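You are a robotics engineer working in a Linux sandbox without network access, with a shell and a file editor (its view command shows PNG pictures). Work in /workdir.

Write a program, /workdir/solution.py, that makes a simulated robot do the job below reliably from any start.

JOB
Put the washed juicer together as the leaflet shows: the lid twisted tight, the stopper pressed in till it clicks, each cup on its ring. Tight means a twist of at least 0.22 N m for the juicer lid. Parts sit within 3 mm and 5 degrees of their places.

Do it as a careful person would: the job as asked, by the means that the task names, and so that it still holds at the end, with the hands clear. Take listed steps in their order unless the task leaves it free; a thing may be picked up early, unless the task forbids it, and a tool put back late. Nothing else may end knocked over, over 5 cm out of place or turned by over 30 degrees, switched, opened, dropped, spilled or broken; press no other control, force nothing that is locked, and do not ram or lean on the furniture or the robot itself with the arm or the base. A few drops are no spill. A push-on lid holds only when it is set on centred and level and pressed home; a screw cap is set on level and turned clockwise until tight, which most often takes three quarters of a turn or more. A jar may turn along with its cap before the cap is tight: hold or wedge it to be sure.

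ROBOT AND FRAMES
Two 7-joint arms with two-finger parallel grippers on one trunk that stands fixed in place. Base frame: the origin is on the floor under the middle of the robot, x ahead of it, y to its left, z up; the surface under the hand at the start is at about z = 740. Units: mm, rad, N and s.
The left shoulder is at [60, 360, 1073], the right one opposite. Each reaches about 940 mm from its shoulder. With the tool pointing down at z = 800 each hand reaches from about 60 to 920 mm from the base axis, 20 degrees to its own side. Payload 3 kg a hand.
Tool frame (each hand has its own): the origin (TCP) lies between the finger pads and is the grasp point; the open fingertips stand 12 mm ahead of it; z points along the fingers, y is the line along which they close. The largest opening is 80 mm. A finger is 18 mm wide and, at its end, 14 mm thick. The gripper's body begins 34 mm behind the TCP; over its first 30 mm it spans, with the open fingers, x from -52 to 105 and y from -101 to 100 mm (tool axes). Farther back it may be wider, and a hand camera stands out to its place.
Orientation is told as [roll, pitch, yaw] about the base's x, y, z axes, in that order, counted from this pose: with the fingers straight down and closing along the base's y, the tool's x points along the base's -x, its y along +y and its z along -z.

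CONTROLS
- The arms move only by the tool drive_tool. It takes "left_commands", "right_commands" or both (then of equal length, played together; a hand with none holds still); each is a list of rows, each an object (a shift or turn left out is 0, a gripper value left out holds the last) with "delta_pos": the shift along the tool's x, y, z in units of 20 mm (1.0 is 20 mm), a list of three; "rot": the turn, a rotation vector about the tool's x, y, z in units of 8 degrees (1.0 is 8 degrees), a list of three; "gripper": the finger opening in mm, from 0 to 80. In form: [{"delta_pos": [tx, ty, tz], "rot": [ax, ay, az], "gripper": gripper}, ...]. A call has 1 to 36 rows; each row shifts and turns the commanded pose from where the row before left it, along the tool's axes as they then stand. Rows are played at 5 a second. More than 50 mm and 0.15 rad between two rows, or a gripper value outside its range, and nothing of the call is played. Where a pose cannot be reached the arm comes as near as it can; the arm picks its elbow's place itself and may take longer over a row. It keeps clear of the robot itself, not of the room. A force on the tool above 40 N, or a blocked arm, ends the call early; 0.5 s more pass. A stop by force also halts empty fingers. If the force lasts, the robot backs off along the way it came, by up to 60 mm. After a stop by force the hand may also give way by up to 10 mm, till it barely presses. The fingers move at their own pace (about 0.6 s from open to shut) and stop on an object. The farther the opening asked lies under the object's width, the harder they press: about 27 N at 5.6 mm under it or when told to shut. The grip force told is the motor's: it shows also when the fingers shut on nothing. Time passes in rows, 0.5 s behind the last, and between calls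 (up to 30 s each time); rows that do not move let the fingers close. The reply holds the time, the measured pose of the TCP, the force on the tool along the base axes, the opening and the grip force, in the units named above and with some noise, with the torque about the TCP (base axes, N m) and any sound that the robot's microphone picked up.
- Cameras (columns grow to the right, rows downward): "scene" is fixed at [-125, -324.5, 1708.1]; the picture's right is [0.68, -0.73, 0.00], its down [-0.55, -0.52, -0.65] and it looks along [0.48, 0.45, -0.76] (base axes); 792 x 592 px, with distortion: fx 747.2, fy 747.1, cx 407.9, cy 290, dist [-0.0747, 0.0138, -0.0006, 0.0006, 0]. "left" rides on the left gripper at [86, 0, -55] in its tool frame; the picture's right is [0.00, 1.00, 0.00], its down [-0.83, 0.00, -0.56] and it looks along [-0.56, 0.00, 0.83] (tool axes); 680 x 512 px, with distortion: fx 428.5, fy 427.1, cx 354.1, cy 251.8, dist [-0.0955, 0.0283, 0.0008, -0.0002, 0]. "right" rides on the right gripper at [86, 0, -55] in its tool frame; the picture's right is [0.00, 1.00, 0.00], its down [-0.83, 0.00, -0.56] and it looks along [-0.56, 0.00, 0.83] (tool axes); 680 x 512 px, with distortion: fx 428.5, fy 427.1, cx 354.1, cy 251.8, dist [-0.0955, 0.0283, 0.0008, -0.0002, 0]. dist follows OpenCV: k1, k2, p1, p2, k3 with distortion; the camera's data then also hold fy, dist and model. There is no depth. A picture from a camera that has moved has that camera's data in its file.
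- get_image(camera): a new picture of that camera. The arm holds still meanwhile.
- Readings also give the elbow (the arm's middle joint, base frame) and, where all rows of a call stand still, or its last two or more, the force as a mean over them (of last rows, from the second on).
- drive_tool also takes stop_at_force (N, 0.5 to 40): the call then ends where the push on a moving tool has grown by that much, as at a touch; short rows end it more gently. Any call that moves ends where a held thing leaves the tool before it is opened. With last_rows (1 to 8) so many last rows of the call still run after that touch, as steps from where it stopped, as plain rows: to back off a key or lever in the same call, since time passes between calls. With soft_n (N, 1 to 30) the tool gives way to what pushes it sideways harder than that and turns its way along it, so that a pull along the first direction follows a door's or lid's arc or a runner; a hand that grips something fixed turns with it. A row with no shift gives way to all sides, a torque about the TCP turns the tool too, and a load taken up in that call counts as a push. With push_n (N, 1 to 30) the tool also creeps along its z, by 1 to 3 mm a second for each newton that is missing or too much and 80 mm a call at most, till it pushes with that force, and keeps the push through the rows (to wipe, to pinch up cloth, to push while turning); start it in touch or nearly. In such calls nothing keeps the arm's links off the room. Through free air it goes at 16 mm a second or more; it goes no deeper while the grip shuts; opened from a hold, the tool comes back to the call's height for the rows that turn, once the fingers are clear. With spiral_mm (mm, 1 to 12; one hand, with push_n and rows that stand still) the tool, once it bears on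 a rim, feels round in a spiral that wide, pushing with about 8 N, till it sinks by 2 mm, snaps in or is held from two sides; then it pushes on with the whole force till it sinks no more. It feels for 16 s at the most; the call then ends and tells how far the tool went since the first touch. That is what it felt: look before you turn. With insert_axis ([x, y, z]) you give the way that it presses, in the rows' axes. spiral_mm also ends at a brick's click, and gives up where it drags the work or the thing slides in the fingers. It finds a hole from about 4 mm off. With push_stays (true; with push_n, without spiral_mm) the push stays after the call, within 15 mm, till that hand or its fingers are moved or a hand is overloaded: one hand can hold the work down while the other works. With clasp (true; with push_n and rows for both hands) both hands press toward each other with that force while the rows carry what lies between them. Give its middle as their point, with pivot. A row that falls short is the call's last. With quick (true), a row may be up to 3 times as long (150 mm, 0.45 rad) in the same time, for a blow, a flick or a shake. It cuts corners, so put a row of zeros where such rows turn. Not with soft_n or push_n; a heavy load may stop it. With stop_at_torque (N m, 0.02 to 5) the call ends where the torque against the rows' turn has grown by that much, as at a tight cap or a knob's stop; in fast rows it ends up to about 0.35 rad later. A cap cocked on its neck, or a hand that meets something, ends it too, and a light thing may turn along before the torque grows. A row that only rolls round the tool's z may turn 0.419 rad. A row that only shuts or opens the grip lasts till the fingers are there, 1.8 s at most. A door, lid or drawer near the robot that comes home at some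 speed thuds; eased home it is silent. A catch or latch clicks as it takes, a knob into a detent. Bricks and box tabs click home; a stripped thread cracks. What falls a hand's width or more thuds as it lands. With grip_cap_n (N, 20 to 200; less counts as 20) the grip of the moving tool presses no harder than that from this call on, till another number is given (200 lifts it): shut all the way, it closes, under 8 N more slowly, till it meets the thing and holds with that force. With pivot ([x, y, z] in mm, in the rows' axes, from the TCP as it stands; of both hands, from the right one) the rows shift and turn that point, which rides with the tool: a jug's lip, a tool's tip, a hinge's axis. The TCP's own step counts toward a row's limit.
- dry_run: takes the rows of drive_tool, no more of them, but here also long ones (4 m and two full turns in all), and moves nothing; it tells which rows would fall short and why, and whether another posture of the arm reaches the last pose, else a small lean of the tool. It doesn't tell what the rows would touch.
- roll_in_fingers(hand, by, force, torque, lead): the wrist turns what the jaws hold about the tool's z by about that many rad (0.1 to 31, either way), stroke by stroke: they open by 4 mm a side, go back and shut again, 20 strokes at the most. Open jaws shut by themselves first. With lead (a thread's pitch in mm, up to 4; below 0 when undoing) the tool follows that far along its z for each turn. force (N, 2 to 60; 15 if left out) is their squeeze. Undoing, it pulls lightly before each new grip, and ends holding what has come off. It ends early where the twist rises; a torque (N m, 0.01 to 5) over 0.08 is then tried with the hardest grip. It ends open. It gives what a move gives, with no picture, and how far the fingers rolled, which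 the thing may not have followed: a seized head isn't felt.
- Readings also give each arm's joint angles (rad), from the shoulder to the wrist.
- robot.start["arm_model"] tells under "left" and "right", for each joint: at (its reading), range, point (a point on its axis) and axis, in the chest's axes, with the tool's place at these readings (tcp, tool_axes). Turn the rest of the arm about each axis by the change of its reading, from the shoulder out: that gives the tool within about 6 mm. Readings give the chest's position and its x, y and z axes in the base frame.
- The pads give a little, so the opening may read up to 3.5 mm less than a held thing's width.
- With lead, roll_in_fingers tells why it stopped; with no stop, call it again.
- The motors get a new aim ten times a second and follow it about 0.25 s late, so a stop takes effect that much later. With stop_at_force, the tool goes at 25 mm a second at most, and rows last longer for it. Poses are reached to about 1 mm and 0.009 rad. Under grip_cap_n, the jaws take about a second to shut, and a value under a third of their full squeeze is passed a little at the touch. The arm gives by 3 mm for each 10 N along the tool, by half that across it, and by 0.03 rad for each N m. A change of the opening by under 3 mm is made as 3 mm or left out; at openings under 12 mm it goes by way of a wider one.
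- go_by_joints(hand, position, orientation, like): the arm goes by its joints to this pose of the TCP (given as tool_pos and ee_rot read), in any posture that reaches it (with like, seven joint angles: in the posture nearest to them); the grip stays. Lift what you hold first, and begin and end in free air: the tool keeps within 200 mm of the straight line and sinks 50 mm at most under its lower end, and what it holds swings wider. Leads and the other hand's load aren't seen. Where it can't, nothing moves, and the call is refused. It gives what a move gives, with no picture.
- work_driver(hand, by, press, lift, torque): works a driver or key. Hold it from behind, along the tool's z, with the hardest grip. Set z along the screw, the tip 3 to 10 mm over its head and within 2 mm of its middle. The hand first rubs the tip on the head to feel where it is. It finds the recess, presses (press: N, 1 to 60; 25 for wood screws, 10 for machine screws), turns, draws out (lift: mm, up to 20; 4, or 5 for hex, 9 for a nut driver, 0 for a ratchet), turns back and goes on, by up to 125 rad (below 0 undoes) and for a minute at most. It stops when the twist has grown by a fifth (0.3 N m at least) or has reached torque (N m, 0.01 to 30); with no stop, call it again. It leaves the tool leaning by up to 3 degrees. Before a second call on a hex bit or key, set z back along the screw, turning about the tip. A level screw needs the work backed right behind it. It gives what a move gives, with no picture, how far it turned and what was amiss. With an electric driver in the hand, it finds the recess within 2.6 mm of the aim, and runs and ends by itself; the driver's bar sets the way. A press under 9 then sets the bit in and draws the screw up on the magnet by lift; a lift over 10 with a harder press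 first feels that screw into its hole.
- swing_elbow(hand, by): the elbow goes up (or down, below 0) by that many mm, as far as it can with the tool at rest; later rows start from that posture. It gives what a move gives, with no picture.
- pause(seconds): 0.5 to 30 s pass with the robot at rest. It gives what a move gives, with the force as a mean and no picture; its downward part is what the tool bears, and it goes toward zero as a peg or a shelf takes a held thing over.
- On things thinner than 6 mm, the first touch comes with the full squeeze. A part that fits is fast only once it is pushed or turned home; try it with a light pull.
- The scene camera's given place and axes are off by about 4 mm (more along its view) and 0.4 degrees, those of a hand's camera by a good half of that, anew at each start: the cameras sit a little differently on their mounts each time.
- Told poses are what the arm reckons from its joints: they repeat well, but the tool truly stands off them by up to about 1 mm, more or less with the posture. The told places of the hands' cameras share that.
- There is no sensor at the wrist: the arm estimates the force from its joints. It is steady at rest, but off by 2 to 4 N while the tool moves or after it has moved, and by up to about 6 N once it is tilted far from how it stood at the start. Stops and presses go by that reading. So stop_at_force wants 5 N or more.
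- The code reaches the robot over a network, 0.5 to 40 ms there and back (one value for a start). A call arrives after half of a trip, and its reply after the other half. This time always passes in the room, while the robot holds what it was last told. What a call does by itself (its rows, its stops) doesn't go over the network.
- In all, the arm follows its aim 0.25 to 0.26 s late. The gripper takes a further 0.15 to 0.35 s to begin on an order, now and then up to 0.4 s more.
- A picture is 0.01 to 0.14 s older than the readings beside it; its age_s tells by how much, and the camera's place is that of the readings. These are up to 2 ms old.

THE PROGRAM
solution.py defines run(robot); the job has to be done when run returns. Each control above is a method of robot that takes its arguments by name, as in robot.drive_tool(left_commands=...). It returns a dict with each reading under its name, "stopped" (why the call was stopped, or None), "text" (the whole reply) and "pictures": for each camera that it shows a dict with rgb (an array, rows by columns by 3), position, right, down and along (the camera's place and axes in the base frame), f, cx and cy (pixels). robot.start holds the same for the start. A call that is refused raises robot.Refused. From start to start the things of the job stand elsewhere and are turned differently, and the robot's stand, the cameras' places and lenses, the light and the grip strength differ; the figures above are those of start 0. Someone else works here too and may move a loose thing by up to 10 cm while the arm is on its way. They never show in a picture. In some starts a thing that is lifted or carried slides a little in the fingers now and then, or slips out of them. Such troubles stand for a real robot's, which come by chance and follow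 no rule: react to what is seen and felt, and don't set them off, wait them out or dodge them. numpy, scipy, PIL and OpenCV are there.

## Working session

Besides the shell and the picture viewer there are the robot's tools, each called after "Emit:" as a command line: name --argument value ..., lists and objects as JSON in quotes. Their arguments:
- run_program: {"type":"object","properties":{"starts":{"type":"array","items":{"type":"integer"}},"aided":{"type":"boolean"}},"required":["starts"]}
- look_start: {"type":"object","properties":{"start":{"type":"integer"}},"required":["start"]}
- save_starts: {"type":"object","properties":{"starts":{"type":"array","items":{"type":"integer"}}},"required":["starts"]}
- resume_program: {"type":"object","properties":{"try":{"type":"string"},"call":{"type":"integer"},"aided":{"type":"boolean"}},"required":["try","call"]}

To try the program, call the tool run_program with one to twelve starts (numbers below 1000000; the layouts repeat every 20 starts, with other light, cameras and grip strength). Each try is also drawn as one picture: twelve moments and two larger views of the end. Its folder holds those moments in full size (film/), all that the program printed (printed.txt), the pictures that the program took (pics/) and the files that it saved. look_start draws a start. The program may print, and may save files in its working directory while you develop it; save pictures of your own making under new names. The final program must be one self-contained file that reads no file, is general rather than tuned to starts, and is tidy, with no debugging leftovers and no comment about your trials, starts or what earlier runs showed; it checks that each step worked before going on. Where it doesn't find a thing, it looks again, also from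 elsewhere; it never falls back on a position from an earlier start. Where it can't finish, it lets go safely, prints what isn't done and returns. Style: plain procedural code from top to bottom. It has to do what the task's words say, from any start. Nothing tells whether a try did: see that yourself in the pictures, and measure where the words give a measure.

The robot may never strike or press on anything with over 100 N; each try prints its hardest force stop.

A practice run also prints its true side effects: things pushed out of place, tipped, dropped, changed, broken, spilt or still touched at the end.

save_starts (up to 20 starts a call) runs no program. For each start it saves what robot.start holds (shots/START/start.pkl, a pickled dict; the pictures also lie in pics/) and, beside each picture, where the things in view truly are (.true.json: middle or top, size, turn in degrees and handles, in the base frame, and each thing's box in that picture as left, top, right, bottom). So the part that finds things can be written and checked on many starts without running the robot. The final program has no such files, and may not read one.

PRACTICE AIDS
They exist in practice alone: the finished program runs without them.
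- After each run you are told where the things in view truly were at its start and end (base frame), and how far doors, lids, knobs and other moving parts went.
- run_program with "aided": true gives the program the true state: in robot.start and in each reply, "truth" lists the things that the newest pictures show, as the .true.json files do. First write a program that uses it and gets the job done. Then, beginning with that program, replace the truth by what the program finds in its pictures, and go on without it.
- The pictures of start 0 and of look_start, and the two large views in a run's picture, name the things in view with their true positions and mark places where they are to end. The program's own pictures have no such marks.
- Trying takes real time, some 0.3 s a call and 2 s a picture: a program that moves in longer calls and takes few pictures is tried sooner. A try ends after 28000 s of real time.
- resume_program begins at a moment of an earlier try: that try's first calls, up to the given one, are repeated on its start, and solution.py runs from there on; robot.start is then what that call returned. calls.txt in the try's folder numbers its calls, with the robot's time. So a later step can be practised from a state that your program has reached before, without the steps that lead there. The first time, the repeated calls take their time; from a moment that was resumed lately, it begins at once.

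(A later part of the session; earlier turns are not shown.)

```bash
cd /workdir; cat src/f_*.py src/g_*.py
```

```text
# ---------------------------------------------------------------- choosing hands and grips

def grip(*waists, pitch=0, play=13.0, shut=0.0):
    """How a part is held. A waist is (z, width, back, out): the fingers shut at the height z, where the
    part is so wide, on its axis or on a wall that is so far out, and the TCP stays back from that spot.
    The first waist and the pitch serve to seat the part, the others to pick it up when it has fallen;
    one that is as wide as the part is high stands for a hold by its two ends. The fingers are told to
    shut to the opening given, and let go by opening by the play."""
    return dict(waists=waists, pitch=pitch, play=play, shut=shut)


GRIPS = {
    'bowl': grip((40, 3, 0, 48.25)),
    'seal': grip((8, 33.5, 10, 0), play=5.5, shut=32.5),
    'cage': grip((51.5, 4, 9, 43.4), (3.5, 4, 9, 43.4)),
    'strainer': grip((59.5, 3, 9, 37.8), (3, 54.5, 8, 0)),
    'auger': grip((66, 22, 6, 0), (68, 22, 7, 0), (39, 55, 0, 0)),
    'lid': grip((81, 49, 0, 0), play=18.0),
    'gate': grip((26.3, 27, 9, 0), (21, 27, 5, 0), (21, 10, 7, 0), (10, 27, 5, 0), (16, 32, 5, 0), pitch=-15),
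    'stopper': grip((16.8, 22, 8.5, 0), (18.5, 22, 8.5, 0), (2.5, 11.6, 9, 0), pitch=-15, play=16.0),
    'hopper': grip((41.5, 3, 9, 42.9), (6, 58, 8, 0)),
    'pusher': grip((76, 28, 6, 0), (24, 38, 0, 0)),
    'pulp cup': grip((63, 59, 0, 0), (15, 55, 0, 0), pitch=55, play=17.0),
    'juice cup': grip((63, 59, 0, 0), (15, 55, 0, 0), pitch=55, play=17.0),
}
WIDER = 21.0
NOT_STANDING = 700.0
ROOMY, TIGHT = 'roomy', 'tight'
GRAZE = -2.5

# In the order of the leaflet: the part on which it sits, its x and z there, the height over its seat
# at which it is clear of everything, and the one at which it is about to enter a narrow fit.
SEATS = {
    'bowl': ('motor', 0, 95, 60, 14),
    'seal': ('motor', 0, 95.3, 65, 36),
    'cage': ('bowl', 0, 4, 75, 52),
    'strainer': ('bowl', 0, 4, 85, 22),
    'auger': ('motor', 0, 108, 85, 30),
    'lid': ('bowl', 0, 40, 75, 17),
    'gate': ('bowl', 82.2, 13, 50, 22),
    'stopper': ('bowl', -88.5, 18, 45, 17),
    'hopper': ('lid', 0, 83, 45, 17),
    'pusher': ('lid', 0, 52.5, 100, 50),
    'pulp cup': ('motor', 100, 6.3, 30, 4),
    'juice cup': ('motor', -100, 6.3, 30, 4),
}


def seat(name):
    base, x, z = SEATS[name][:3]
    return (where[base] if base in state['built'] else seat(base)) @ frame([x, 0, z])


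def foot_of(name, place):
    return carry(place, SHAPES[name]['skin'])[:, 2].min()


def raised(name, place):
    """Whether a part at a place is on the juicer."""
    return foot_of(name, place) > TABLE + (4 if 'cup' in name else 9)


def scene_at(name):
    """The other things as they will stand when it is the turn of this part."""
    earlier = set(list(SEATS)[:list(SEATS).index(name)]) - set(state['built'])
    return [(other, seat(other) if other in earlier else place) for other, place in scene(name)]


def way_for(purpose, name, pose):
    """The poses by which a hand comes to 'take' a part, to 'leave' it on the table or to 'seat' it.
    Cups slide in from the side, under the outlets."""
    if purpose == 'take':
        return [moved(pose, -75 * tool_axes(pose)[:, 2]), pose]
    high, low = [moved(pose, lift * UP) for lift in (SEATS[name][3:] if purpose == 'seat' else (45, 12))]
    if purpose == 'seat' and 'cup' in name:
        return [moved(high, 55 * heading(pose[5])), moved(low, 55 * heading(pose[5])), low, pose]
    return [high, low, pose]


def rate(purpose, hand, name, poses, opening, things, least=1.5):
    """A cost for each pose: for strain, for lack of room, and for reaching across."""
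    ways = np.array([[moved(way[0], 40 * UP), *way] for way in [way_for(purpose, name, pose) for pose in poses]])
    ways = np.concatenate([ways, (ways[:, 1:] + ways[:, :-1]) / 2], 1)
    room, beyond = clearance(hand, ways.reshape(-1, 6), min(opening, 80), things, PARKED[OTHER[hand]])
    room, beyond = room.reshape(*ways.shape[:2], -1).min(1), beyond.reshape(ways.shape[:2]).max(1)
    weights = [0.3, 1, 1] + [0.2 if other == name else 1 for other, _ in things]
    costs = strain(hand, ways).max(1) + np.maximum(16 - room, 0) ** 2 @ weights + 4 * beyond + 0.3 * beyond ** 2
    costs += 4 * wrap(poses[:, 5]) ** 2 + 0.002 * np.maximum(-SIDE[hand] * poses[:, 1], 0) ** 2
    costs += 1500 * ~smooth(hand, np.linspace(ways[:, 1], moved(ways[:, 1], 160 * UP) * [1, 1, 1, 0, 0, 1], 12, axis=1))
    return np.where((room[:, 3:].min(1) > least) & (room[:, :3].min(1) > 0.5), costs, np.inf)


def lowest(tools, opening):
    """How far down the hand reaches from each of its places."""
    parts = hand_balls(opening)
    return (tools[:, 2, :3] @ parts[:, :3].T - parts[:, 3]).min(1) + tools[:, 2, 3]


def holds(name, place, waist, spare):
    """The ways to hold a part by a waist with the hand above it, as rows of (pitch, side, shift, turn), and
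    the tool's places in the part's own frame. Spare holds serve only to move a part on the table; the
    tight ones among them may be off its middle."""
    (z, width, back, out), tilt = waist, tilt_of(place)
    pitches = [GRIPS[name]['pitch']] if not spare else range(-170, 171, 5) if tilt > FALLEN else range(-40, 31, 10)
    turns, endwise = range(0, 360, 180 if name == 'gate' and not spare else 15), width == SHAPES[name]['height']
    ways = np.array(list(product([0] if endwise else pitches, (1, -1) if out or endwise else [0],
                                 (-6, 0, 6) if spare == TIGHT else [0], turns)))
    level = wrap(np.arctan2(place[2, 1], place[2, 0]), 15 * DEG) * (FALLEN < tilt < np.pi - FALLEN)
    angles = ways[:, [1, 0, 3]] * [90 * endwise, 1, 1] * DEG + [0, 0, level]
    axes = Rotation.from_euler('xyz', angles).as_matrix() @ TOOL_DOWN
    tools = np.tile(np.eye(4), (len(ways), 1, 1))
    tools[:, :3, :3] = axes
    tools[:, :3, 3] = z * UP + ways[:, 2:3] * axes[..., 0] + out * ways[:, 1:2] * axes[..., 1] - back * axes[..., 2]
    _, slope, lean = (place @ tools)[:, 2, :3].T
    fitting = (-lean > np.cos(62 * DEG)) & (abs(slope) < np.sin((17 if spare else 25) * DEG))
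    ways, tools, lean = ways[fitting], tools[fitting], lean[fitting]
    if tilt > FALLEN:
        too_low = max(foot_of(name, place), TABLE) + 2 - lowest(place @ tools, width + WIDER)
        tools[:, :3, 3] += (np.maximum(too_low, 0) / lean)[:, None] * tools[:, :3, 2]
    return ways, tools


def spare_costs(ways, tools, width):
    """Costs of spare holds: it is best if the part can be set down standing without the hand meeting the table."""
    room, pitch = lowest(tools, width), abs(ways[:, 0])
    standing = 0.3 * np.maximum(16 - room, 0) ** 2 + 8 * np.maximum(pitch - 55, 0)
    return np.where((room > 1.5) & (pitch <= 80), standing, NOT_STANDING + 6 * pitch)


def pad_costs(name, tools, width):
    """Costs of holds on a fallen part: the pads must shut on the waist alone, and each cover enough of it."""
    parts = hand_balls(width + 2)
    pad = np.array(list(product(range(-8, 9, 2), [max(width / 2 - 1.5, 0)], range(-9, 12, 2))))
    pads = np.array([pad, pad * [1, -1, 1]])
    covered = (gap(name, np.array([carry(tool, pads) for tool in tools])) < 0).sum(2).min(1)
    free = (gap(name, np.array([carry(tool, parts[:, :3]) for tool in tools])) - parts[:, 3]).min(1) > -1.5
    return np.where(free & (covered > 5), 600 / (covered + 1), np.inf)


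def options(purpose, name, place, things, spare=None, limit=np.inf):
    """The cost and the best pose for each way to hold a part at a place, by (hand, waist, pitch, side,
    shift, turn). Holds that cost more than the limit in themselves are left out."""
    period, x, fallen, found = SHAPES[name]['period'], SEATS[name][1], tilt_of(place) > FALLEN, {}
    for waist in GRIPS[name]['waists'][:None if spare and fallen else 1]:
        ways, tools = holds(name, place, waist, spare)
        own = 200 * wrap(ways[:, 3] * DEG, np.pi / 2) ** 2 * (name == 'gate') + 5 * abs(ways[:, 2])
        if spare and len(ways):
            own += spare_costs(ways, tools, waist[1]) + (pad_costs(name, tools, waist[1]) if fallen else 0)
        ways, tools, own = ways[own < limit], tools[own < limit], own[own < limit]
        for hand in HANDS if len(ways) else ():
            poses = pose_from(hand, place @ tools)
            opening = waist[1] + (WIDER if purpose == 'take' else GRIPS[name]['play'])
            least = GRAZE if spare == TIGHT else -1 if raised(name, place) else 1.5
            costs = own + rate(purpose, hand, name, poses, opening, things + [(name, place)], least)
            if spare:
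                costs += 100 * poses[:, 4] ** 2 + 1500 * poses[:, 3] ** 2
            if purpose == 'seat':
                best_yaw = yaw_of(place) + ((0 if x * GRIPS[name]['pitch'] > 0 else np.pi) if x else np.pi / 2)
                costs += 60 * wrap(poses[:, 5] - best_yaw, 2 * np.pi if x else np.pi) ** 2
            for (*way, turn), cost, pose in zip(ways.tolist(), costs, poses):
                key = (hand, waist, *way, turn % round(period / DEG) if period else 0)
                cost += 150 * state['failed'].count((name, key))
                if cost < found.get(key, (np.inf,))[0]:
                    found[key] = (cost, pose)
    return found


def cheapest(takes, seats=None):
    """The cheapest hold to take a part that, if seats are given, also serves to seat it; or None."""
    costs = {key: takes[key][0] + (seats[key][0] if seats else 0) for key in takes if seats is None or key in seats}
    return min(costs, key=costs.get) if costs else None


def spare_take(name, place, things, spare=ROOMY, limit=np.inf):
    """The cost, hold and pose of the easiest way to take a part from among the things."""
    takes = options('take', name, place, things, spare, limit)
    key = cheapest(takes)
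    return (takes[key][0], key, takes[key][1]) if key else (np.inf, None, None)


def free_spots(name):
    """Places on the table, among the places where the things were found, the roomiest first."""
    hull, chosen = state['table'], []
    (x0, y0), (x1, y1) = hull.min(0), hull.max(0)
    spots = np.array([(x, y, TABLE) for x in np.arange(x0, x1, 20) for y in np.arange(y0, y1, 20)
                      if cv2.pointPolygonTest(hull, (float(x), float(y)), False) > 0])
    room = [gap(other, local(place, spots + 3 * UP)) for other, place in scene(name)]
    room += [np.linalg.norm(spots - spot, axis=1) - 20 for spot in state['blocked']]
    room = np.min(room, 0) - SHAPES[name]['radius']
    for k in np.argsort(0.03 * np.linalg.norm(spots[:, :2] - [480, 0], axis=1) - np.minimum(room, 70)):
        if room[k] > 20 and all(np.linalg.norm(spots[k] - spot) > 50 for spot in chosen):
            chosen.append(spots[k])
    return chosen[:40]


def plans_to_leave(hand, stance, rest):
    """Plans to let the load of a hand go in a stance, from which it comes to rest on the table, each as
    (cost, place, pose). From there it has to be able to go on: to its seat, or to be stood up."""
    name, inside = held[hand]
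    standing, plans = tilt_of(rest) < FALLEN, []
    later = scene_at(name) if standing else scene()
    seats = options('seat', name, seat(name), later) if standing else None
    for spot in free_spots(name):
        turned = np.array([upright(spot, yaw) for yaw in np.arange(0, 360, 15) * DEG])
        poses = pose_from(hand, turned @ stance @ np.linalg.inv(inside))
        costs = rate('leave', hand, name, poses, reading(hand, 'grip_width') + GRIPS[name]['play'], scene(), 0.5)
        for k in np.argsort(costs)[:np.isfinite(costs).sum():24 if standing and not SHAPES[name]['period'] else 3]:
            if standing:
                takes = options('take', name, turned[k], later)
                key = cheapest(takes, seats)
                then = takes[key][0] + seats[key][0] if key else np.inf
            else:
                then = min(spare_take(name, turned[k] @ rest, later, limit=NOT_STANDING)[0], 2 * NOT_STANDING)
            plans += [(costs[k] + then, turned[k] @ stance, poses[k])] if then < np.inf else []
        if sum(plan[0] < NOT_STANDING for plan in plans) > 9 or len(plans) > 100:
            break
    return plans


def plan_to_leave(hand):
    """A place on the table for the load of a hand, and the pose to leave it there: standing if that can
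    be done, else as it was found, or lying, or tipped so far that it will come to lie."""
    name, inside = held[hand]
    pitch, endwise = np.arctan2(inside[0, 2], -inside[2, 2]), abs(inside[1, 2]) > 0.7
    plans = plans_to_leave(hand, np.eye(4), np.eye(4)) if abs(pitch) < 83 * DEG and not endwise else []
    if not plans:
        stances = [(state['found'], state['found'])]
        for tilt in () if endwise else {max(map(abs, rest)) for rest in SHAPES[name]['rests']} - {180}:
            ideal = pitch - np.sign(pitch) * tilt * DEG
            leans = {np.clip(ideal, low * DEG, high * DEG) for low, high in ((-15, 35), (-25, 50), (-45, 65))}
            stances += [[tool_axes([0, 0, 0, 0, angle, 0]) @ inside[:3, :3] for angle in (lean, ideal)]
                        for lean in leans if abs(lean - ideal) < 40 * DEG]
        plans = [plan for turns in stances for plan in plans_to_leave(hand, *[laid_down(name, turn) for turn in turns])]
    if not plans:
        raise Trouble('no room on the table for the ' + name)
    return min(plans, key=lambda plan: plan[0])[1:]


def plan_to_shove(name):
    """The hand, and the poses at the two ends of a push that brings a part out into the open; or None."""
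    skin, foot, plans = carry(where[name], SHAPES[name]['skin']), max(foot_of(name, where[name]), TABLE), []
    middle, others = carry(where[name], SHAPES[name]['middle']), scene(name)
    turns = np.array(list(product([0], [0], [0], range(-26, 27, 13), (-25, 0, 25, 50), range(0, 360, 20)))) * DEG
    tools = np.array([tool_frame(turn) for turn in turns])
    for way in map(heading, np.arange(0, 360, 20) * DEG):
        room = [min(gap(other, local(place, skin + far * way + 2 * UP)).min() for other, place in others)
                for far in range(0, 61, 15)]
        turns[:, :2] = (middle - (((middle - skin) @ way).max() + 19) * way - 12 * tools[:, :3, 2])[:, :2]
        turns[:, 2] = foot + 2 - lowest(tools, 8)
        for hand in HANDS if room[2] > min(room[0], 10) else ():
            first = unwound(hand, turns)
            costs = rate('take', hand, name, first, 8, scene(), GRAZE)
            for stage in (2, 4):
                first, costs, goal = first[costs < np.inf], costs[costs < np.inf], frame(15 * stage * way) @ where[name]
                inside = cv2.pointPolygonTest(state['table'], (middle + 15 * stage * way)[:2].tolist(), True)
                if not len(costs) or min(room[:stage + 1]) < min(room[0], 0) or inside < -20:
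                    break
                last = moved(first, (15 * stage + 6) * way)
                costs = np.maximum(costs, rate('take', hand, name, last, 8, others, GRAZE))
                k = costs.argmin()
                plans += [(costs[k] - 4 * min(room[stage], 60), goal, hand, first[k], last[k])] * int(costs[k] < np.inf)
    plans = sorted(plans, key=lambda plan: plan[0])[:12]
    costs = [plan[0] + min(spare_take(name, plan[1], others)[0], 2 * NOT_STANDING) for plan in plans]
    return plans[np.argmin(costs)][2:] if plans else None


# ---------------------------------------------------------------- looking round

# Where the left hand looks from, as x, y, pitch and yaw in degrees; the right hand mirrors it.
STATIONS = [(560, 330, 0, 70), (640, 340, 0, 0), (640, 340, 22, 0), (450, 340, 28, 0),
            (450, 120, 28, 0), (640, 120, 22, 0), (640, 120, 0, 0), (560, 260, 0, -90)]
LOOK_HEIGHT = 1085
LOW, HIGH = np.array([230, -480]), np.array([1000, 740])
SURE, SEEN = 0.42, 0.25


def look_from(hand, poses):
    """Pictures from those of the poses to which there is a clear way."""
    views = []
    park(OTHER[hand])
    set_grip(hand, 80)
    for pose in poses:
        way = clear_way(hand, pose)
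        if way:
            follow(hand, way)
            views.append(look(hand))
    return views


def sweep():
    """Pictures of the whole table."""
    views = []
    for hand in HANDS:
        poses = np.array([[x, SIDE[hand] * y, LOOK_HEIGHT, 0, pitch * DEG, SIDE[hand] * yaw * DEG]
                          for x, y, pitch, yaw in STATIONS])
        room = clearance(hand, poses, 80, scene(), PARKED[OTHER[hand]])[0].min(1)
        views += look_from(hand, poses[room > 20])
    return views


def views_of(point, heights, number=3):
    """Pictures of a point from several sides, each from the least of the heights over it that is safe."""
    stations = {hand: [] for hand in HANDS}
    for hand in HANDS:
        for yaw in np.arange(-135, 136, 45) * DEG:
            poses = unwound(hand, [[*point + high * UP - ahead * (high + 40) * heading(yaw), 0, pitch * DEG, yaw]
                                   for pitch, ahead in ((-10, 0.6), (0, 0.4), (22, 0.08)) for high in heights])
            room, beyond = clearance(hand, poses, 80, scene(), PARKED[OTHER[hand]])
            costs = np.max([strain(hand, moved(poses, lift * UP)) for lift in (0, 40)], 0)
            costs += 0.3 * (poses[:, 2] - point[2]) + 10 * yaw ** 2 - 0.05 * SIDE[hand] * point[1]
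            costs = np.where((room.min(1) > 25) & (beyond == 0), np.minimum(costs, 900), 999)
            stations[hand].append((costs.min(), yaw, poses[costs.argmin()]))
        stations[hand] = sorted(stations[hand], key=lambda station: station[0])[:number]
    hand = min(HANDS, key=lambda hand: sum(station[0] for station in stations[hand]))
    in_turn = sorted(stations[hand], key=lambda station: station[1])
    return look_from(hand, [pose for cost, _, pose in in_turn if cost < 900])


def better(*findings):
    """The best of some findings, each a (quality, place)."""
    return max(findings, key=lambda finding: finding[0])


def best_fit(views, name, place, spreads, pivot=None):
    """Fits a thing within each spread in turn; a later, wider one has to fit clearly better, the more so
    the fewer edges there are to tell by. Gives how well the views bear the thing out, and its place.
    Colour counts less than in a search, as it fades in shadow."""
    results = [fit(views, [(name, place)], surroundings(name), spread, pivot) for spread in spreads]
    qualities = np.array([merit(result, 0.45) for result in results])
    k = np.argmax(qualities - np.linspace(0, 1.3 / (results[0]['count'] + 15) ** 0.5, len(spreads)))
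    return qualities[k], results[k]['motion'] @ place


def surroundings(*without):
    """All things but the named ones, with those in the hands."""
    loads = [(name, tool_frame(pose_of(hand)) @ inside) for hand, (name, inside) in held.items() if name not in without]
    return scene(*without) + loads


def on_seat(name, ideal, views):
    """Looks for a part on its seat, where it may be cocked."""
    turn = 2.0 * bool(SHAPES[name]['period'])
    spreads = [freedom([1.2, 1.2, 0.7], [0.5, 0.5, turn]), freedom([4, 4, 5], [5, 5, 2 * turn])]
    return best_fit(views, name, ideal, spreads, carry(ideal, SHAPES[name]['middle']))


def anyhow(views, name, low, high, spots=()):
    """Looks for a part that stands or lies on the table between two corners."""
    low = np.maximum(low, [state['table'][:, 0].min() - 80, LOW[1]])
    high = np.maximum(high, low + 100)
    spots = [*spots, *odd_spots(views, name, low, high)]
    return better(search(views, name, low, high), search_fallen(views, name, spots))


def right_way_up(views, name, place):
    """The gate and the cage differ from themselves upside down only by a few edges at their ends."""
    middle = SHAPES[name]['middle']
    ways = [place, place @ shifted(np.array([0, 0, 0, 0, np.pi, 0]), middle)]
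    results = [fit(views, [(name, way)], scene(name), leeway(name, way, 1.5, 2), carry(way, middle)) for way in ways]
    k = np.argmax([result['edges'] - 0.02 * way[2, 2] for result, way in zip(results, ways)])
    return max(merit(result, 0.45) for result in results), results[k]['motion'] @ ways[k]


def look_closer(name, quality, place):
    """Looks from close by at a part that may have fallen over, or that has been seen only dimly."""
    two_faced = name in ('gate', 'cage')
    if quality == 0 or quality > SURE and tilt_of(place) < FALLEN and not two_faced:
        return quality, place
    where[name] = place
    spot = np.append(carry(place, SHAPES[name]['middle'])[:2], TABLE)
    views = views_of(spot, SHAPES[name]['reach'] + np.array([60, 90, 120, 170, 230]))
    del where[name]
    if views:
        quality, place = better(search(views, name, spot[:2] - 25, spot[:2] + 25), search_fallen(views, name, [spot]))
    return right_way_up(views, name, place) if views and two_faced and quality > SEEN else (quality, place)


def find(name):
    """Looks for a lost part: on its seat if it was lost there, on the table close by, then all over."""
    near, goal, views, best = state['lost'][name], seat(name), [], (0.0, None)
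    if near[2] > TABLE + 4 and np.linalg.norm((near - goal[:3, 3])[:2]) < 80:
        seen = views_of(goal[:3, 3], (130, 180, 230))
        best = better(*[on_seat(name, frame(lift * UP) @ goal, seen) for lift in (0, 12, 25, 38)])
    if best[0] < SURE:
        below = np.append(near[:2], TABLE)
        views = views_of(below, (200, 270, 345))
        best = better(best, look_closer(name, *anyhow(views, name, near[:2] - 170, near[:2] + 170, [below])))
    if best[0] < SURE:
        best = better(best, look_closer(name, *anyhow(views + sweep(), name, LOW, HIGH)))
    if best[0] < SEEN:
        raise Trouble('the %s is not to be seen' % name)
    where[name] = best[1]
    del state['lost'][name]


def lose(name):
    state['lost'][name] = carry(where.pop(name), SHAPES[name]['middle'] * [1, 1, 0])


def note_wall(views):
    """Notes where the left edge of the table runs, along which there is a wall: the first long edge past the things."""
    ys = np.arange(max(place[1, 3] for _, place in scene()) + 10, 900, 2.0)
    shown = layer(views, [open_pixels(view, []) for view in views], np.arange(300, 800, 6.0), ys, TABLE, 3.0)[0].mean(0)
    state['wall'] = ys[np.argmax(shown >= 0.75 * shown.max())]


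def note_area():
    """Notes how far the things reach to the left, to the right and to the back: so far there is no wall."""
    skin = np.vstack([carry(place, SHAPES[name]['skin']) for name, place in scene()])
    state['area'] = (max(skin[:, 1].max() + 25, 470), min(skin[:, 1].min() - 25, -470), skin[:, 0].max() + 25)
    state['table'] = cv2.convexHull(np.array([place[:2, 3] for _, place in scene()], np.float32))[:, 0]


def survey():
    """Finds all things, and from them the true places of the cameras and the room there is to work in."""
    views, doubtful = sweep(), []
    for name in list(SHAPES)[:-2]:
        quality, place = search(views, name, LOW, HIGH, 3.0 if name in ('motor', 'leaflet') else 1.5)
        if name == 'motor':
            if quality < SEEN:
                raise Trouble('the motor is not to be seen')
            ways_round = [place, place @ upright([0, 0, 0], np.pi)]
            results = [fit(views, [(name, place)], [], on_table(name)) for place in ways_round]
            k = np.argmax([merit(result) for result in results])
            where[name] = results[k]['motion'] @ ways_round[k]
            calibrate(views, [name])
        elif quality > SEEN or name in SEATS:
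            where[name] = place
        if name in SEATS and quality < SURE:
            doubtful.append(name)
    for _ in range(2):
        calibrate(views, [name for name in where if name != 'leaflet' and name not in doubtful])
    for name in doubtful:
        lose(name)
    note_wall(views)
    note_area()
    for name in doubtful:
        find(name)
    note_area()


def see_load(hand, view):
    """Measures how a part sits in the fingers; if it has slid, till the result stays the same."""
    name = held[hand][0]
    turn, axes = bool(SHAPES[name]['period']), upright([0, 0, 0], pose_of(hand)[5])[:3, :3]
    along = 2.5 if GRIPS[name]['waists'][0][3] and not turn else 1.2
    spreads = [freedom([along, 0.8, 0.8], [0.7, 0.7, 3 * turn], axes),
               freedom([along, 0.8, 7], [0.7, 1.2, 3 * turn], axes),
               freedom([4, 1.5, 7], [4, 8, 8 * turn], axes)]
    for _ in range(4):
        old = view['tool'] @ held[hand][1]
        quality, place = best_fit([view], name, old, spreads, view['tool'][:3, 3])
        if quality > SEEN:
            held[hand] = (name, np.linalg.inv(view['tool']) @ place)
        if quality > SEEN and np.linalg.norm((place - old)[:3, 3]) < 3.5:
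            return


def see_seat(name, view):
    """Measures where the seat of a part is. The bowl and the lid can only be near the axis of the motor."""
    base = SEATS[name][0]
    old = upright([*where['motor'][:2, 3], where[base][2, 3]], yaw_of(where[base]))
    spreads = [freedom([1.2, 1.2, 0.5], [0, 0, {'motor': 0.2, 'bowl': 2.5, 'lid': 0}[base]])]
    quality, place = best_fit([view], base, old, spreads + [on_table(base, 4, 1)] * (base == 'motor'))
    if quality > SEEN:
        where[base] = upright([*place[:2, 3], old[2, 3]], yaw_of(place))
    return seat(name)
```

```bash
cd /workdir; cat src/h_*.py
```

```text
# ---------------------------------------------------------------- taking and putting

# How far, and in which direction from the hand's heading, a part that catches is tried off its seat.
RETRIES = [(0, 0), (0, 0), (1.2, 180), (1.2, 0), (2.4, 180), (2.4, 0), (1.2, 90), (1.2, 270), (3.6, 180), (3.6, 0),
           (2.2, 70), (2.2, 250)]


def settle(hand, pose):
    """Makes a short move to a pose, and a second one if the arm has stuck short of it."""
    for _ in range(2):
        if np.linalg.norm((pose - pose_of(hand))[:3]) > 0.35 or abs(pose - pose_of(hand))[3:].max() > 0.008:
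            move(hand, pose, step=15)
    check_hold(hand)


def centre_on(hand, name, pose, close=False):
    """Looks at a part that is to be taken, and moves the pose for that with it. From close by, the
    fingers may hide too much of it."""
    old = where[name]
    spreads = [leeway(name, old, 2.0, 2.0), leeway(name, old, 5.0, 8.0)]
    quality, place = best_fit([look(hand)], name, old, spreads, carry(old, SHAPES[name]['middle']))
    if close and quality < 0.36 and tilt_of(old) > FALLEN:
        return pose
    if quality < 0.3 or np.linalg.norm(carry(place - old, SHAPES[name]['middle'])) > 10:
        lose(name)
        raise Trouble('the %s is not where it was' % name)
    if tilt_of(old) < 2 * DEG:
        place[2, 3] = old[2, 3]
    where[name] = place
    return pose_from(hand, place @ np.linalg.inv(old) @ tool_frame(pose))


def reach_for(name, hand, pose, width):
    """Brings the open fingers round a part; gives the pose in which they are to shut."""
    park(OTHER[hand])
    set_grip(hand, min(width + WIDER, 80))
    travel(hand, way_for('take', name, pose)[0])
    pose = centre_on(hand, name, pose)
    move(hand, moved(pose, -45 * tool_axes(pose)[:, 2]), step=15, stop_at_force=10)
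    if feel(hand, pose) > 4.5:
        raise Trouble('something is in the way to the ' + name)
    return centre_on(hand, name, pose, close=True)


def take(name, key, pose):
    """Takes a part by a hold, and lifts it clear."""
    (hand, (_, width, _, on_wall)), hold = key[:2], GRIPS[name]
    state['failed'].append((name, key))
    pose = reach_for(name, hand, pose, width)
    settle(hand, pose)
    drive(hand, [{'gripper': width + 6}, {'gripper': hold['shut']}, {}])
    found = reading(hand, 'grip_width')
    as_expected = any(abs(found + 1 - waist[1]) <= max(2.8, 0.09 * waist[1]) for waist in hold['waists'])
    if not (as_expected or on_wall or hold['shut']):
        set_grip(hand, min(width + WIDER, 80))
        lose(name)
        raise Trouble('the %s is not as wide as it should be' % name)
    place = where.pop(name)
    if name == 'gate' and tilt_of(place) < FALLEN:
        place = place @ upright([0, 0, 0], wrap(pose[5] + (found < 16) * np.pi / 2 - yaw_of(place), np.pi))
    held[hand], state['found'] = (name, np.linalg.inv(tool_frame(pose_of(hand))) @ place), place[:3, :3]
    check_hold(hand)
    state['failed'].pop()
    move(hand, *way_for('seat', name, pose)[-2::-1] if raised(name, place) else [moved(pose, 30 * UP)], step=12)
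    check_hold(hand)


def aim(hand, place, pose):
    """The pose, near the given one, in which the hand holds its load upright at a place."""
    name, inside = held[hand]
    yaw, period = yaw_of(tool_frame(pose) @ inside), SHAPES[name]['period']
    yaw += wrap(yaw_of(place) - yaw, period) if period else 0
    return pose_from(hand, upright(place[:3, 3], yaw) @ np.linalg.inv(inside))


def back_off(hand, way):
    """Goes back along a way."""
    offset = (pose_of(hand) - way[-1]) * [1, 1, 0, 1, 1, 1]
    move(hand, *[pose + offset for pose in way[-3::-1]], step=15, stop_at_force=12)


def let_go(hand, way):
    """Opens the fingers and backs off along the way by which the load came."""
    name, inside = held.pop(hand)
    where[name] = tool_frame(pose_of(hand)) @ inside
    set_grip(hand, min(reading(hand, 'grip_width') + GRIPS[name]['play'], 80))
    back_off(hand, way)


def set_aside(hand, in_doubt):
    """Puts the load of a hand down on the table; in doubt, it is then looked at from all sides."""
    name = held[hand][0]
    place, pose = plan_to_leave(hand)
    standing = tilt_of(place) < FALLEN
    state['blocked'].append(place[:3, 3])
    travel(hand, way_for('leave', name, pose)[0])
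    if standing:
        see_load(hand, look(hand))
        pose = aim(hand, place, pose)
    way = way_for('leave', name, pose)
    settle(hand, way[0])
    move(hand, way[1], step=15, stop_at_force=10)
    if feel(hand, moved(pose, -8 * UP), step=2.5) > 14:
        raise Trouble('something is in the way on the table')
    state['blocked'].pop()
    let_go(hand, way)
    if standing and not in_doubt:
        where[name] = upright([*where[name][:2, 3], TABLE], yaw_of(where[name]))
        centre_on(hand, name, pose)
    else:
        lose(name)
        find(name)


def shove(name, hand, first, last):
    """Pushes a part along the table with the fingertips."""
    park(OTHER[hand])
    set_grip(hand, 8)
    travel(hand, way_for('take', name, first)[0])
    if feel(hand, first) < 4.5:
        move(hand, last, step=5, stop_at_force=12)
    move(hand, way_for('take', name, pose_of(hand))[0], step=15)
    lose(name)
    find(name)


def move_on_table(name):
    """Moves a part to a better place. If there is no room to take it, moves a part that is in the way,
    or tries a tight hold, or pushes it."""
    _, key, pose = spare_take(name, where[name], scene(name))
    if not key:
        loose = [thing for thing in scene(name, *state['built']) if thing[0] in SEATS]
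        for other, place in sorted(loose, key=lambda thing: np.linalg.norm((thing[1] - where[name])[:2, 3]))[:3]:
            if spare_take(name, where[name], scene(name, other))[1] and spare_take(other, place, scene(other))[1]:
                return move_on_table(other)
        _, key, pose = spare_take(name, where[name], scene(name), TIGHT)
    missed = sum(failure[0] == name for failure in state['failed'])
    push = plan_to_shove(name) if not key or missed % 3 == 2 else None
    if push:
        state['failed'].append((name, None))
        return shove(name, *push)
    if not key:
        raise Trouble('no hand can get at the ' + name)
    fallen = tilt_of(where[name]) > FALLEN
    take(name, key, pose)
    set_aside(key[0], fallen)


def fetch(name):
    """Takes a part so that it can go on its seat, after moving it on the table if it is hard to get at.
    Gives the hand and its pose for the seat."""
    for tries in range(4):
        takes, seats = options('take', name, where[name], scene(name)), options('seat', name, seat(name), scene(name))
        key = cheapest(takes, seats)
        surplus = takes[key][0] - 180 if key else np.inf
        if key and (tries or surplus < 0 or surplus < spare_take(name, where[name], scene(name))[0]):
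            take(name, key, takes[key][1])
            return key[0], seats[key][1]
        move_on_table(name)
    raise Trouble('no hand can bring the %s to its seat' % name)


def line_up(hand, name, pose):
    """Sees the load and its seat in one picture; gives the pose that brings them together."""
    view = look(hand)
    see_load(hand, view)
    return aim(hand, see_seat(name, view), pose)


def height_of_load(hand):
    name, inside = held[hand]
    return (tool_frame(pose_of(hand)) @ inside)[2, 3] - seat(name)[2, 3]


def turn_in_auger(hand):
    """Turns the auger under a light push till it drops on to the hexagon of the shaft."""
    for _ in range(18):
        if height_of_load(hand) < 8:
            return
        drive(hand, [{'rot': [0, 0, 1 / 6]}] * 3, push_n=5)
        check_hold(hand)


def lower(hand, name, way):
    """Lets the load down on to its seat; where it catches, lifts it and tries a little to one side.
    Gives the way by which it went."""
    settle(hand, way[0])
    for step in way[1:-1]:
        if feel(hand, step) > 4.5:
            raise Trouble('something is in the way of the ' + name)
    pose = way[-1]
    for far, angle in RETRIES:
        way = way_for('seat', name, line_up(hand, name, pose))
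        aside = far * heading(pose[5] + angle * DEG)
        pose = moved(way[-1], aside)
        settle(hand, moved(way[-2], aside))
        for lift in np.arange(way[-2][2] - pose[2] - 8, 0, -16):
            if feel(hand, moved(pose, lift * UP), step=2.5) > 2:
                break
        else:
            feel(hand, moved(pose, -3 * UP), step=2.5)
        if name == 'auger' and 8 < height_of_load(hand) < 17:
            turn_in_auger(hand)
            feel(hand, np.append(pose[:3] - 3 * UP, pose_of(hand)[3:]), step=2.5)
        if height_of_load(hand) < (6.5 if name in ('lid', 'stopper', 'pulp cup', 'juice cup') else 3):
            return way_for('seat', name, pose)
        move(hand, moved(pose_of(hand), (way[-2] - pose_of(hand))[2] * UP), step=10)
        check_hold(hand)
    raise Trouble('the %s does not go on to its seat' % name)


def twist(hand, last_yaw):
    """Turns the lid that a hand grips clockwise, at most to a yaw; tells whether it is tight then.
    The torque reading is noisy, so it has to stay well over what is asked."""
    torques = []
    for _ in range(80):
        left = pose_of(hand)[5] - last_yaw
        if left < 6 * DEG:
            return False
        if len(torques) > 9 or not torques:
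            rows = [{'rot': [0, 0, 0.42]}] * min(int(left / (3.4 * DEG)), 16)
            torques = [0.0] if drive(hand, rows, push_n=5, stop_at_torque=0.4)['stopped'] else []
        else:
            drive(hand, [{'rot': [0, 0, 0.1]}, {}, {}])
            torques.append(reading(hand, 'wrist_torque')[2])
            if torques[-1] > 0.75 or np.mean(torques[-2:]) > 0.6 or sum(torques[-6:]) > 6 * 0.48:
                return True
    return False


def stroke_of(hand):
    """A cost, and the poses at the two ends of the longest turn that a hand can give the lid."""
    z, width = GRIPS['lid']['waists'][0][:2]
    poses = unwound(hand, [[*where['lid'][:3, 3] + z * UP, 0, 0, yaw] for yaw in np.arange(0, 360, 10) * DEG])
    poses = poses[np.argsort(poses[:, 5])]
    room, beyond = clearance(hand, poses, width + WIDER, scene('lid'), PARKED[OTHER[hand]])
    costs = np.where((room.min(1) > 12) & (beyond == 0), strain(hand, poses), np.inf)
    free = np.nonzero(costs < costs.min() + 5)[0]
    stroke = poses[max(np.split(free, np.nonzero(np.diff(free) > 1)[0] + 1), key=len)]
    if len(stroke) < 3:
        return np.inf, None, None
    return costs.min() + 5 * max(22 - len(stroke), 0), stroke[-1], stroke[0]


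def tighten_lid():
    """Screws the lid down, stroke by stroke. The bowl turns along to the side of its notch; once the
    lid is tight, both are turned back to the middle."""
    hand, width = min(HANDS, key=lambda hand: stroke_of(hand)[0]), GRIPS['lid']['waists'][0][1]
    cost, first, last = stroke_of(hand)
    if cost == np.inf:
        raise Trouble('no room to turn the lid')
    pose, tight = reach_for('lid', hand, first, width), False
    for _ in range(8):
        settle(hand, pose)
        set_grip(hand, 0)
        tight = twist(hand, last[5])
        end = pose_of(hand)
        move(hand, end + [0, 0, 0, 0, 0, (4.5 if tight else 1) * DEG], turn=0.03)
        set_grip(hand, width + WIDER)
        if tight:
            break
        pose[:3] = end[:3]
        move(hand, pose, turn=0.4)
    move(hand, moved(pose_of(hand), 75 * UP), step=15, stop_at_force=12)
    where['lid'][2, 3] = seat('lid')[2, 3]
    if not tight:
        raise Trouble('the lid does not get tight')
    check_seated(hand, 'lid')


def resting(name):
    """Where a part comes to rest on its seat: the lid and the stopper are higher till they are made fast."""
    return frame({'lid': 4, 'stopper': 1.5}.get(name, 0) * UP * (name not in state['built'])) @ seat(name)


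def sits(name):
    """Whether a part is on its seat. The seal only has to be on its shaft, as it is pressed down later."""
    place, ideal, period = where[name], resting(name), SHAPES[name]['period']
    off = np.linalg.norm((place - ideal)[:3, 3] * ([0.6, 0.6, 0.07] if name == 'seal' else 1))
    turn = wrap(yaw_of(place) - yaw_of(ideal), period) if period else 0
    if off > (2.3 if 'cup' in name else 3) or max(tilt_of(place), abs(turn)) > (25 if name == 'seal' else 5) * DEG:
        return False
    where[name] = upright([*place[:2, 3], ideal[2, 3]], yaw_of(place))
    return True


def check_seated(hand, name):
    """Looks at a part that has been let go, and notes where it sits."""
    view = look(hand)
    see_seat(name, view)
    quality, where[name] = on_seat(name, resting(name), [view])
    if quality < SEEN:
        lose(name)
    if quality < SEEN or not sits(name):
        raise Trouble('the %s does not sit right' % name)


def touch_top(hand, name, pose):
    """Comes down with the fingertips on to a part that is on its seat; gives how high its top is felt."""
    axes = tool_axes(pose)
    edge = 12 * axes[:, 2] - 9 * np.sign(round(axes[2, 0], 1)) * axes[:, 0]
    pose = np.append(where[name][:3, 3] + SHAPES[name]['height'] * UP - edge, pose[3:])
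    travel(hand, moved(pose, 25 * UP))
    settle(hand, moved(pose, 12 * UP))
    feel(hand, moved(pose, -4 * UP), step=1.5)
    return (pose_of(hand) - pose)[2]


def press_seal():
    """Pushes the seal down its shaft, which stands between the fingers."""
    where['seal'] = seat('seal')
    seats = options('seat', 'seal', where['seal'], scene('seal'))
    if not seats:
        raise Trouble('no hand can get at the seal')
    key = min(seats, key=lambda key: seats[key][0] + np.linalg.norm((pose_of(key[0]) - seats[key][1])[:3]))
    hand = key[0]
    park(OTHER[hand])
    set_grip(hand, 21)
    touch_top(hand, 'seal', seats[key][1])
    nudge(hand, -3)
    high = pose_of(hand)[2] - 12 - where['seal'][2, 3] - SHAPES['seal']['height']
    nudge(hand, 60)
    if high > 3:
        raise Trouble('the seal does not go down')


def press_stopper():
    """Presses the stopper till it snaps in, while the other hand holds the far side of the bowl down."""
    presser = 'left' if where['stopper'][1, 3] > where['gate'][1, 3] else 'right'
    holder = OTHER[presser]
    park(holder)
    for hand, name in ((presser, 'stopper'), (holder, 'gate')):
        inward = (where['bowl'] - where[name])[:2, 3]
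        pose = unwound(hand, [*where[name][:3, 3], 0, -15 * DEG, np.arctan2(inward[1], inward[0])])
        set_grip(hand, 0)
        if abs(touch_top(hand, name, pose)) > 4:
            raise Trouble('the top of the %s is not felt where it should be' % name)
    nudge(holder, -1)
    depth = 0
    while not state['snapped'] and depth < 16 and reading(presser, 'ft_force')[2] < 34:
        nudge(presser, -1.5)
        depth += 1.5
    nudge(presser, depth + 25)
    nudge(holder, 25)
    if not state['snapped']:
        raise Trouble('the stopper does not click')


def put_on(name):
    state['snapped'] = False
    if not sits(name):
        hand, pose = fetch(name)
        travel(hand, way_for('seat', name, pose)[0])
        way = way_for('seat', name, line_up(hand, name, pose))
        try:
            way = lower(hand, name, way)
        except Trouble:
            back_off(hand, way)
            raise
        let_go(hand, way)
        check_seated(hand, name)
    state['built'].append(name)


def make_room(name):
    """Moves a part out from where the juicer, as it grows, would shut it in."""
    then = spare_take(name, where[name], scene_at(name))[0]
    if then > 200 and spare_take(name, where[name], scene(name))[0] <= then - 200:
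        move_on_table(name)


def empty_hands():
    for hand in HANDS:
        if pose_of(hand)[2] < 1100:
            move(hand, moved(pose_of(hand), 60 * UP), step=15, stop_at_force=12)
            check_hold(hand)
    for hand in list(held):
        set_aside(hand, True)


def put_down(hand):
    """The last resort for a load that cannot be set aside: lowers it till it touches, and lets it go."""
    top = pose_of(hand)
    feel(hand, np.array([*top[:2], TABLE + 15, *top[3:]]))
    let_go(hand, [top, top, pose_of(hand)])


def recover():
    """Gets the hands up and empty, and finds what has gone missing."""
    empty_hands()
    for name in list(state['lost']):
        find(name)


def persist(step, *arguments):
    """Does a step, and after a mishap does it again; tells whether it worked."""
    for attempt in range(8):
        try:
            if attempt:
                recover()
            step(*arguments)
            return True
        except (Trouble, state['robot'].Refused) as trouble:
            print('Trouble:', trouble)
    return False


def run(robot):
    for store in (where, held, mount, state):
        store.clear()
    state.update(robot=robot, readings=robot.start, area=(470, -470, 900), wall=np.inf, built=['motor'], failed=[],
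                 blocked=[], lost={}, snapped=False)
    after = {'seal': ('press the seal down', press_seal), 'lid': ('twist the lid tight', tighten_lid),
             'stopper': ('press the stopper in', press_stopper)}
    steps = [('find the parts', survey)] + [('get at the ' + name, make_room, name) for name in SEATS]
    for name in SEATS:
        steps.append(('put the %s on' % name, put_on, name))
        if name in after:
            steps.append(after[name])
    while steps and persist(*steps[0][1:]):
        steps.pop(0)
    state['lost'].clear()
    if held and not persist(empty_hands):
        for hand in list(held):
            persist(put_down, hand)
    for hand in HANDS:
        persist(park, hand)
    print('Not done: ' + ', '.join(step[0] for step in steps) if steps else 'The juicer is put together.')
```

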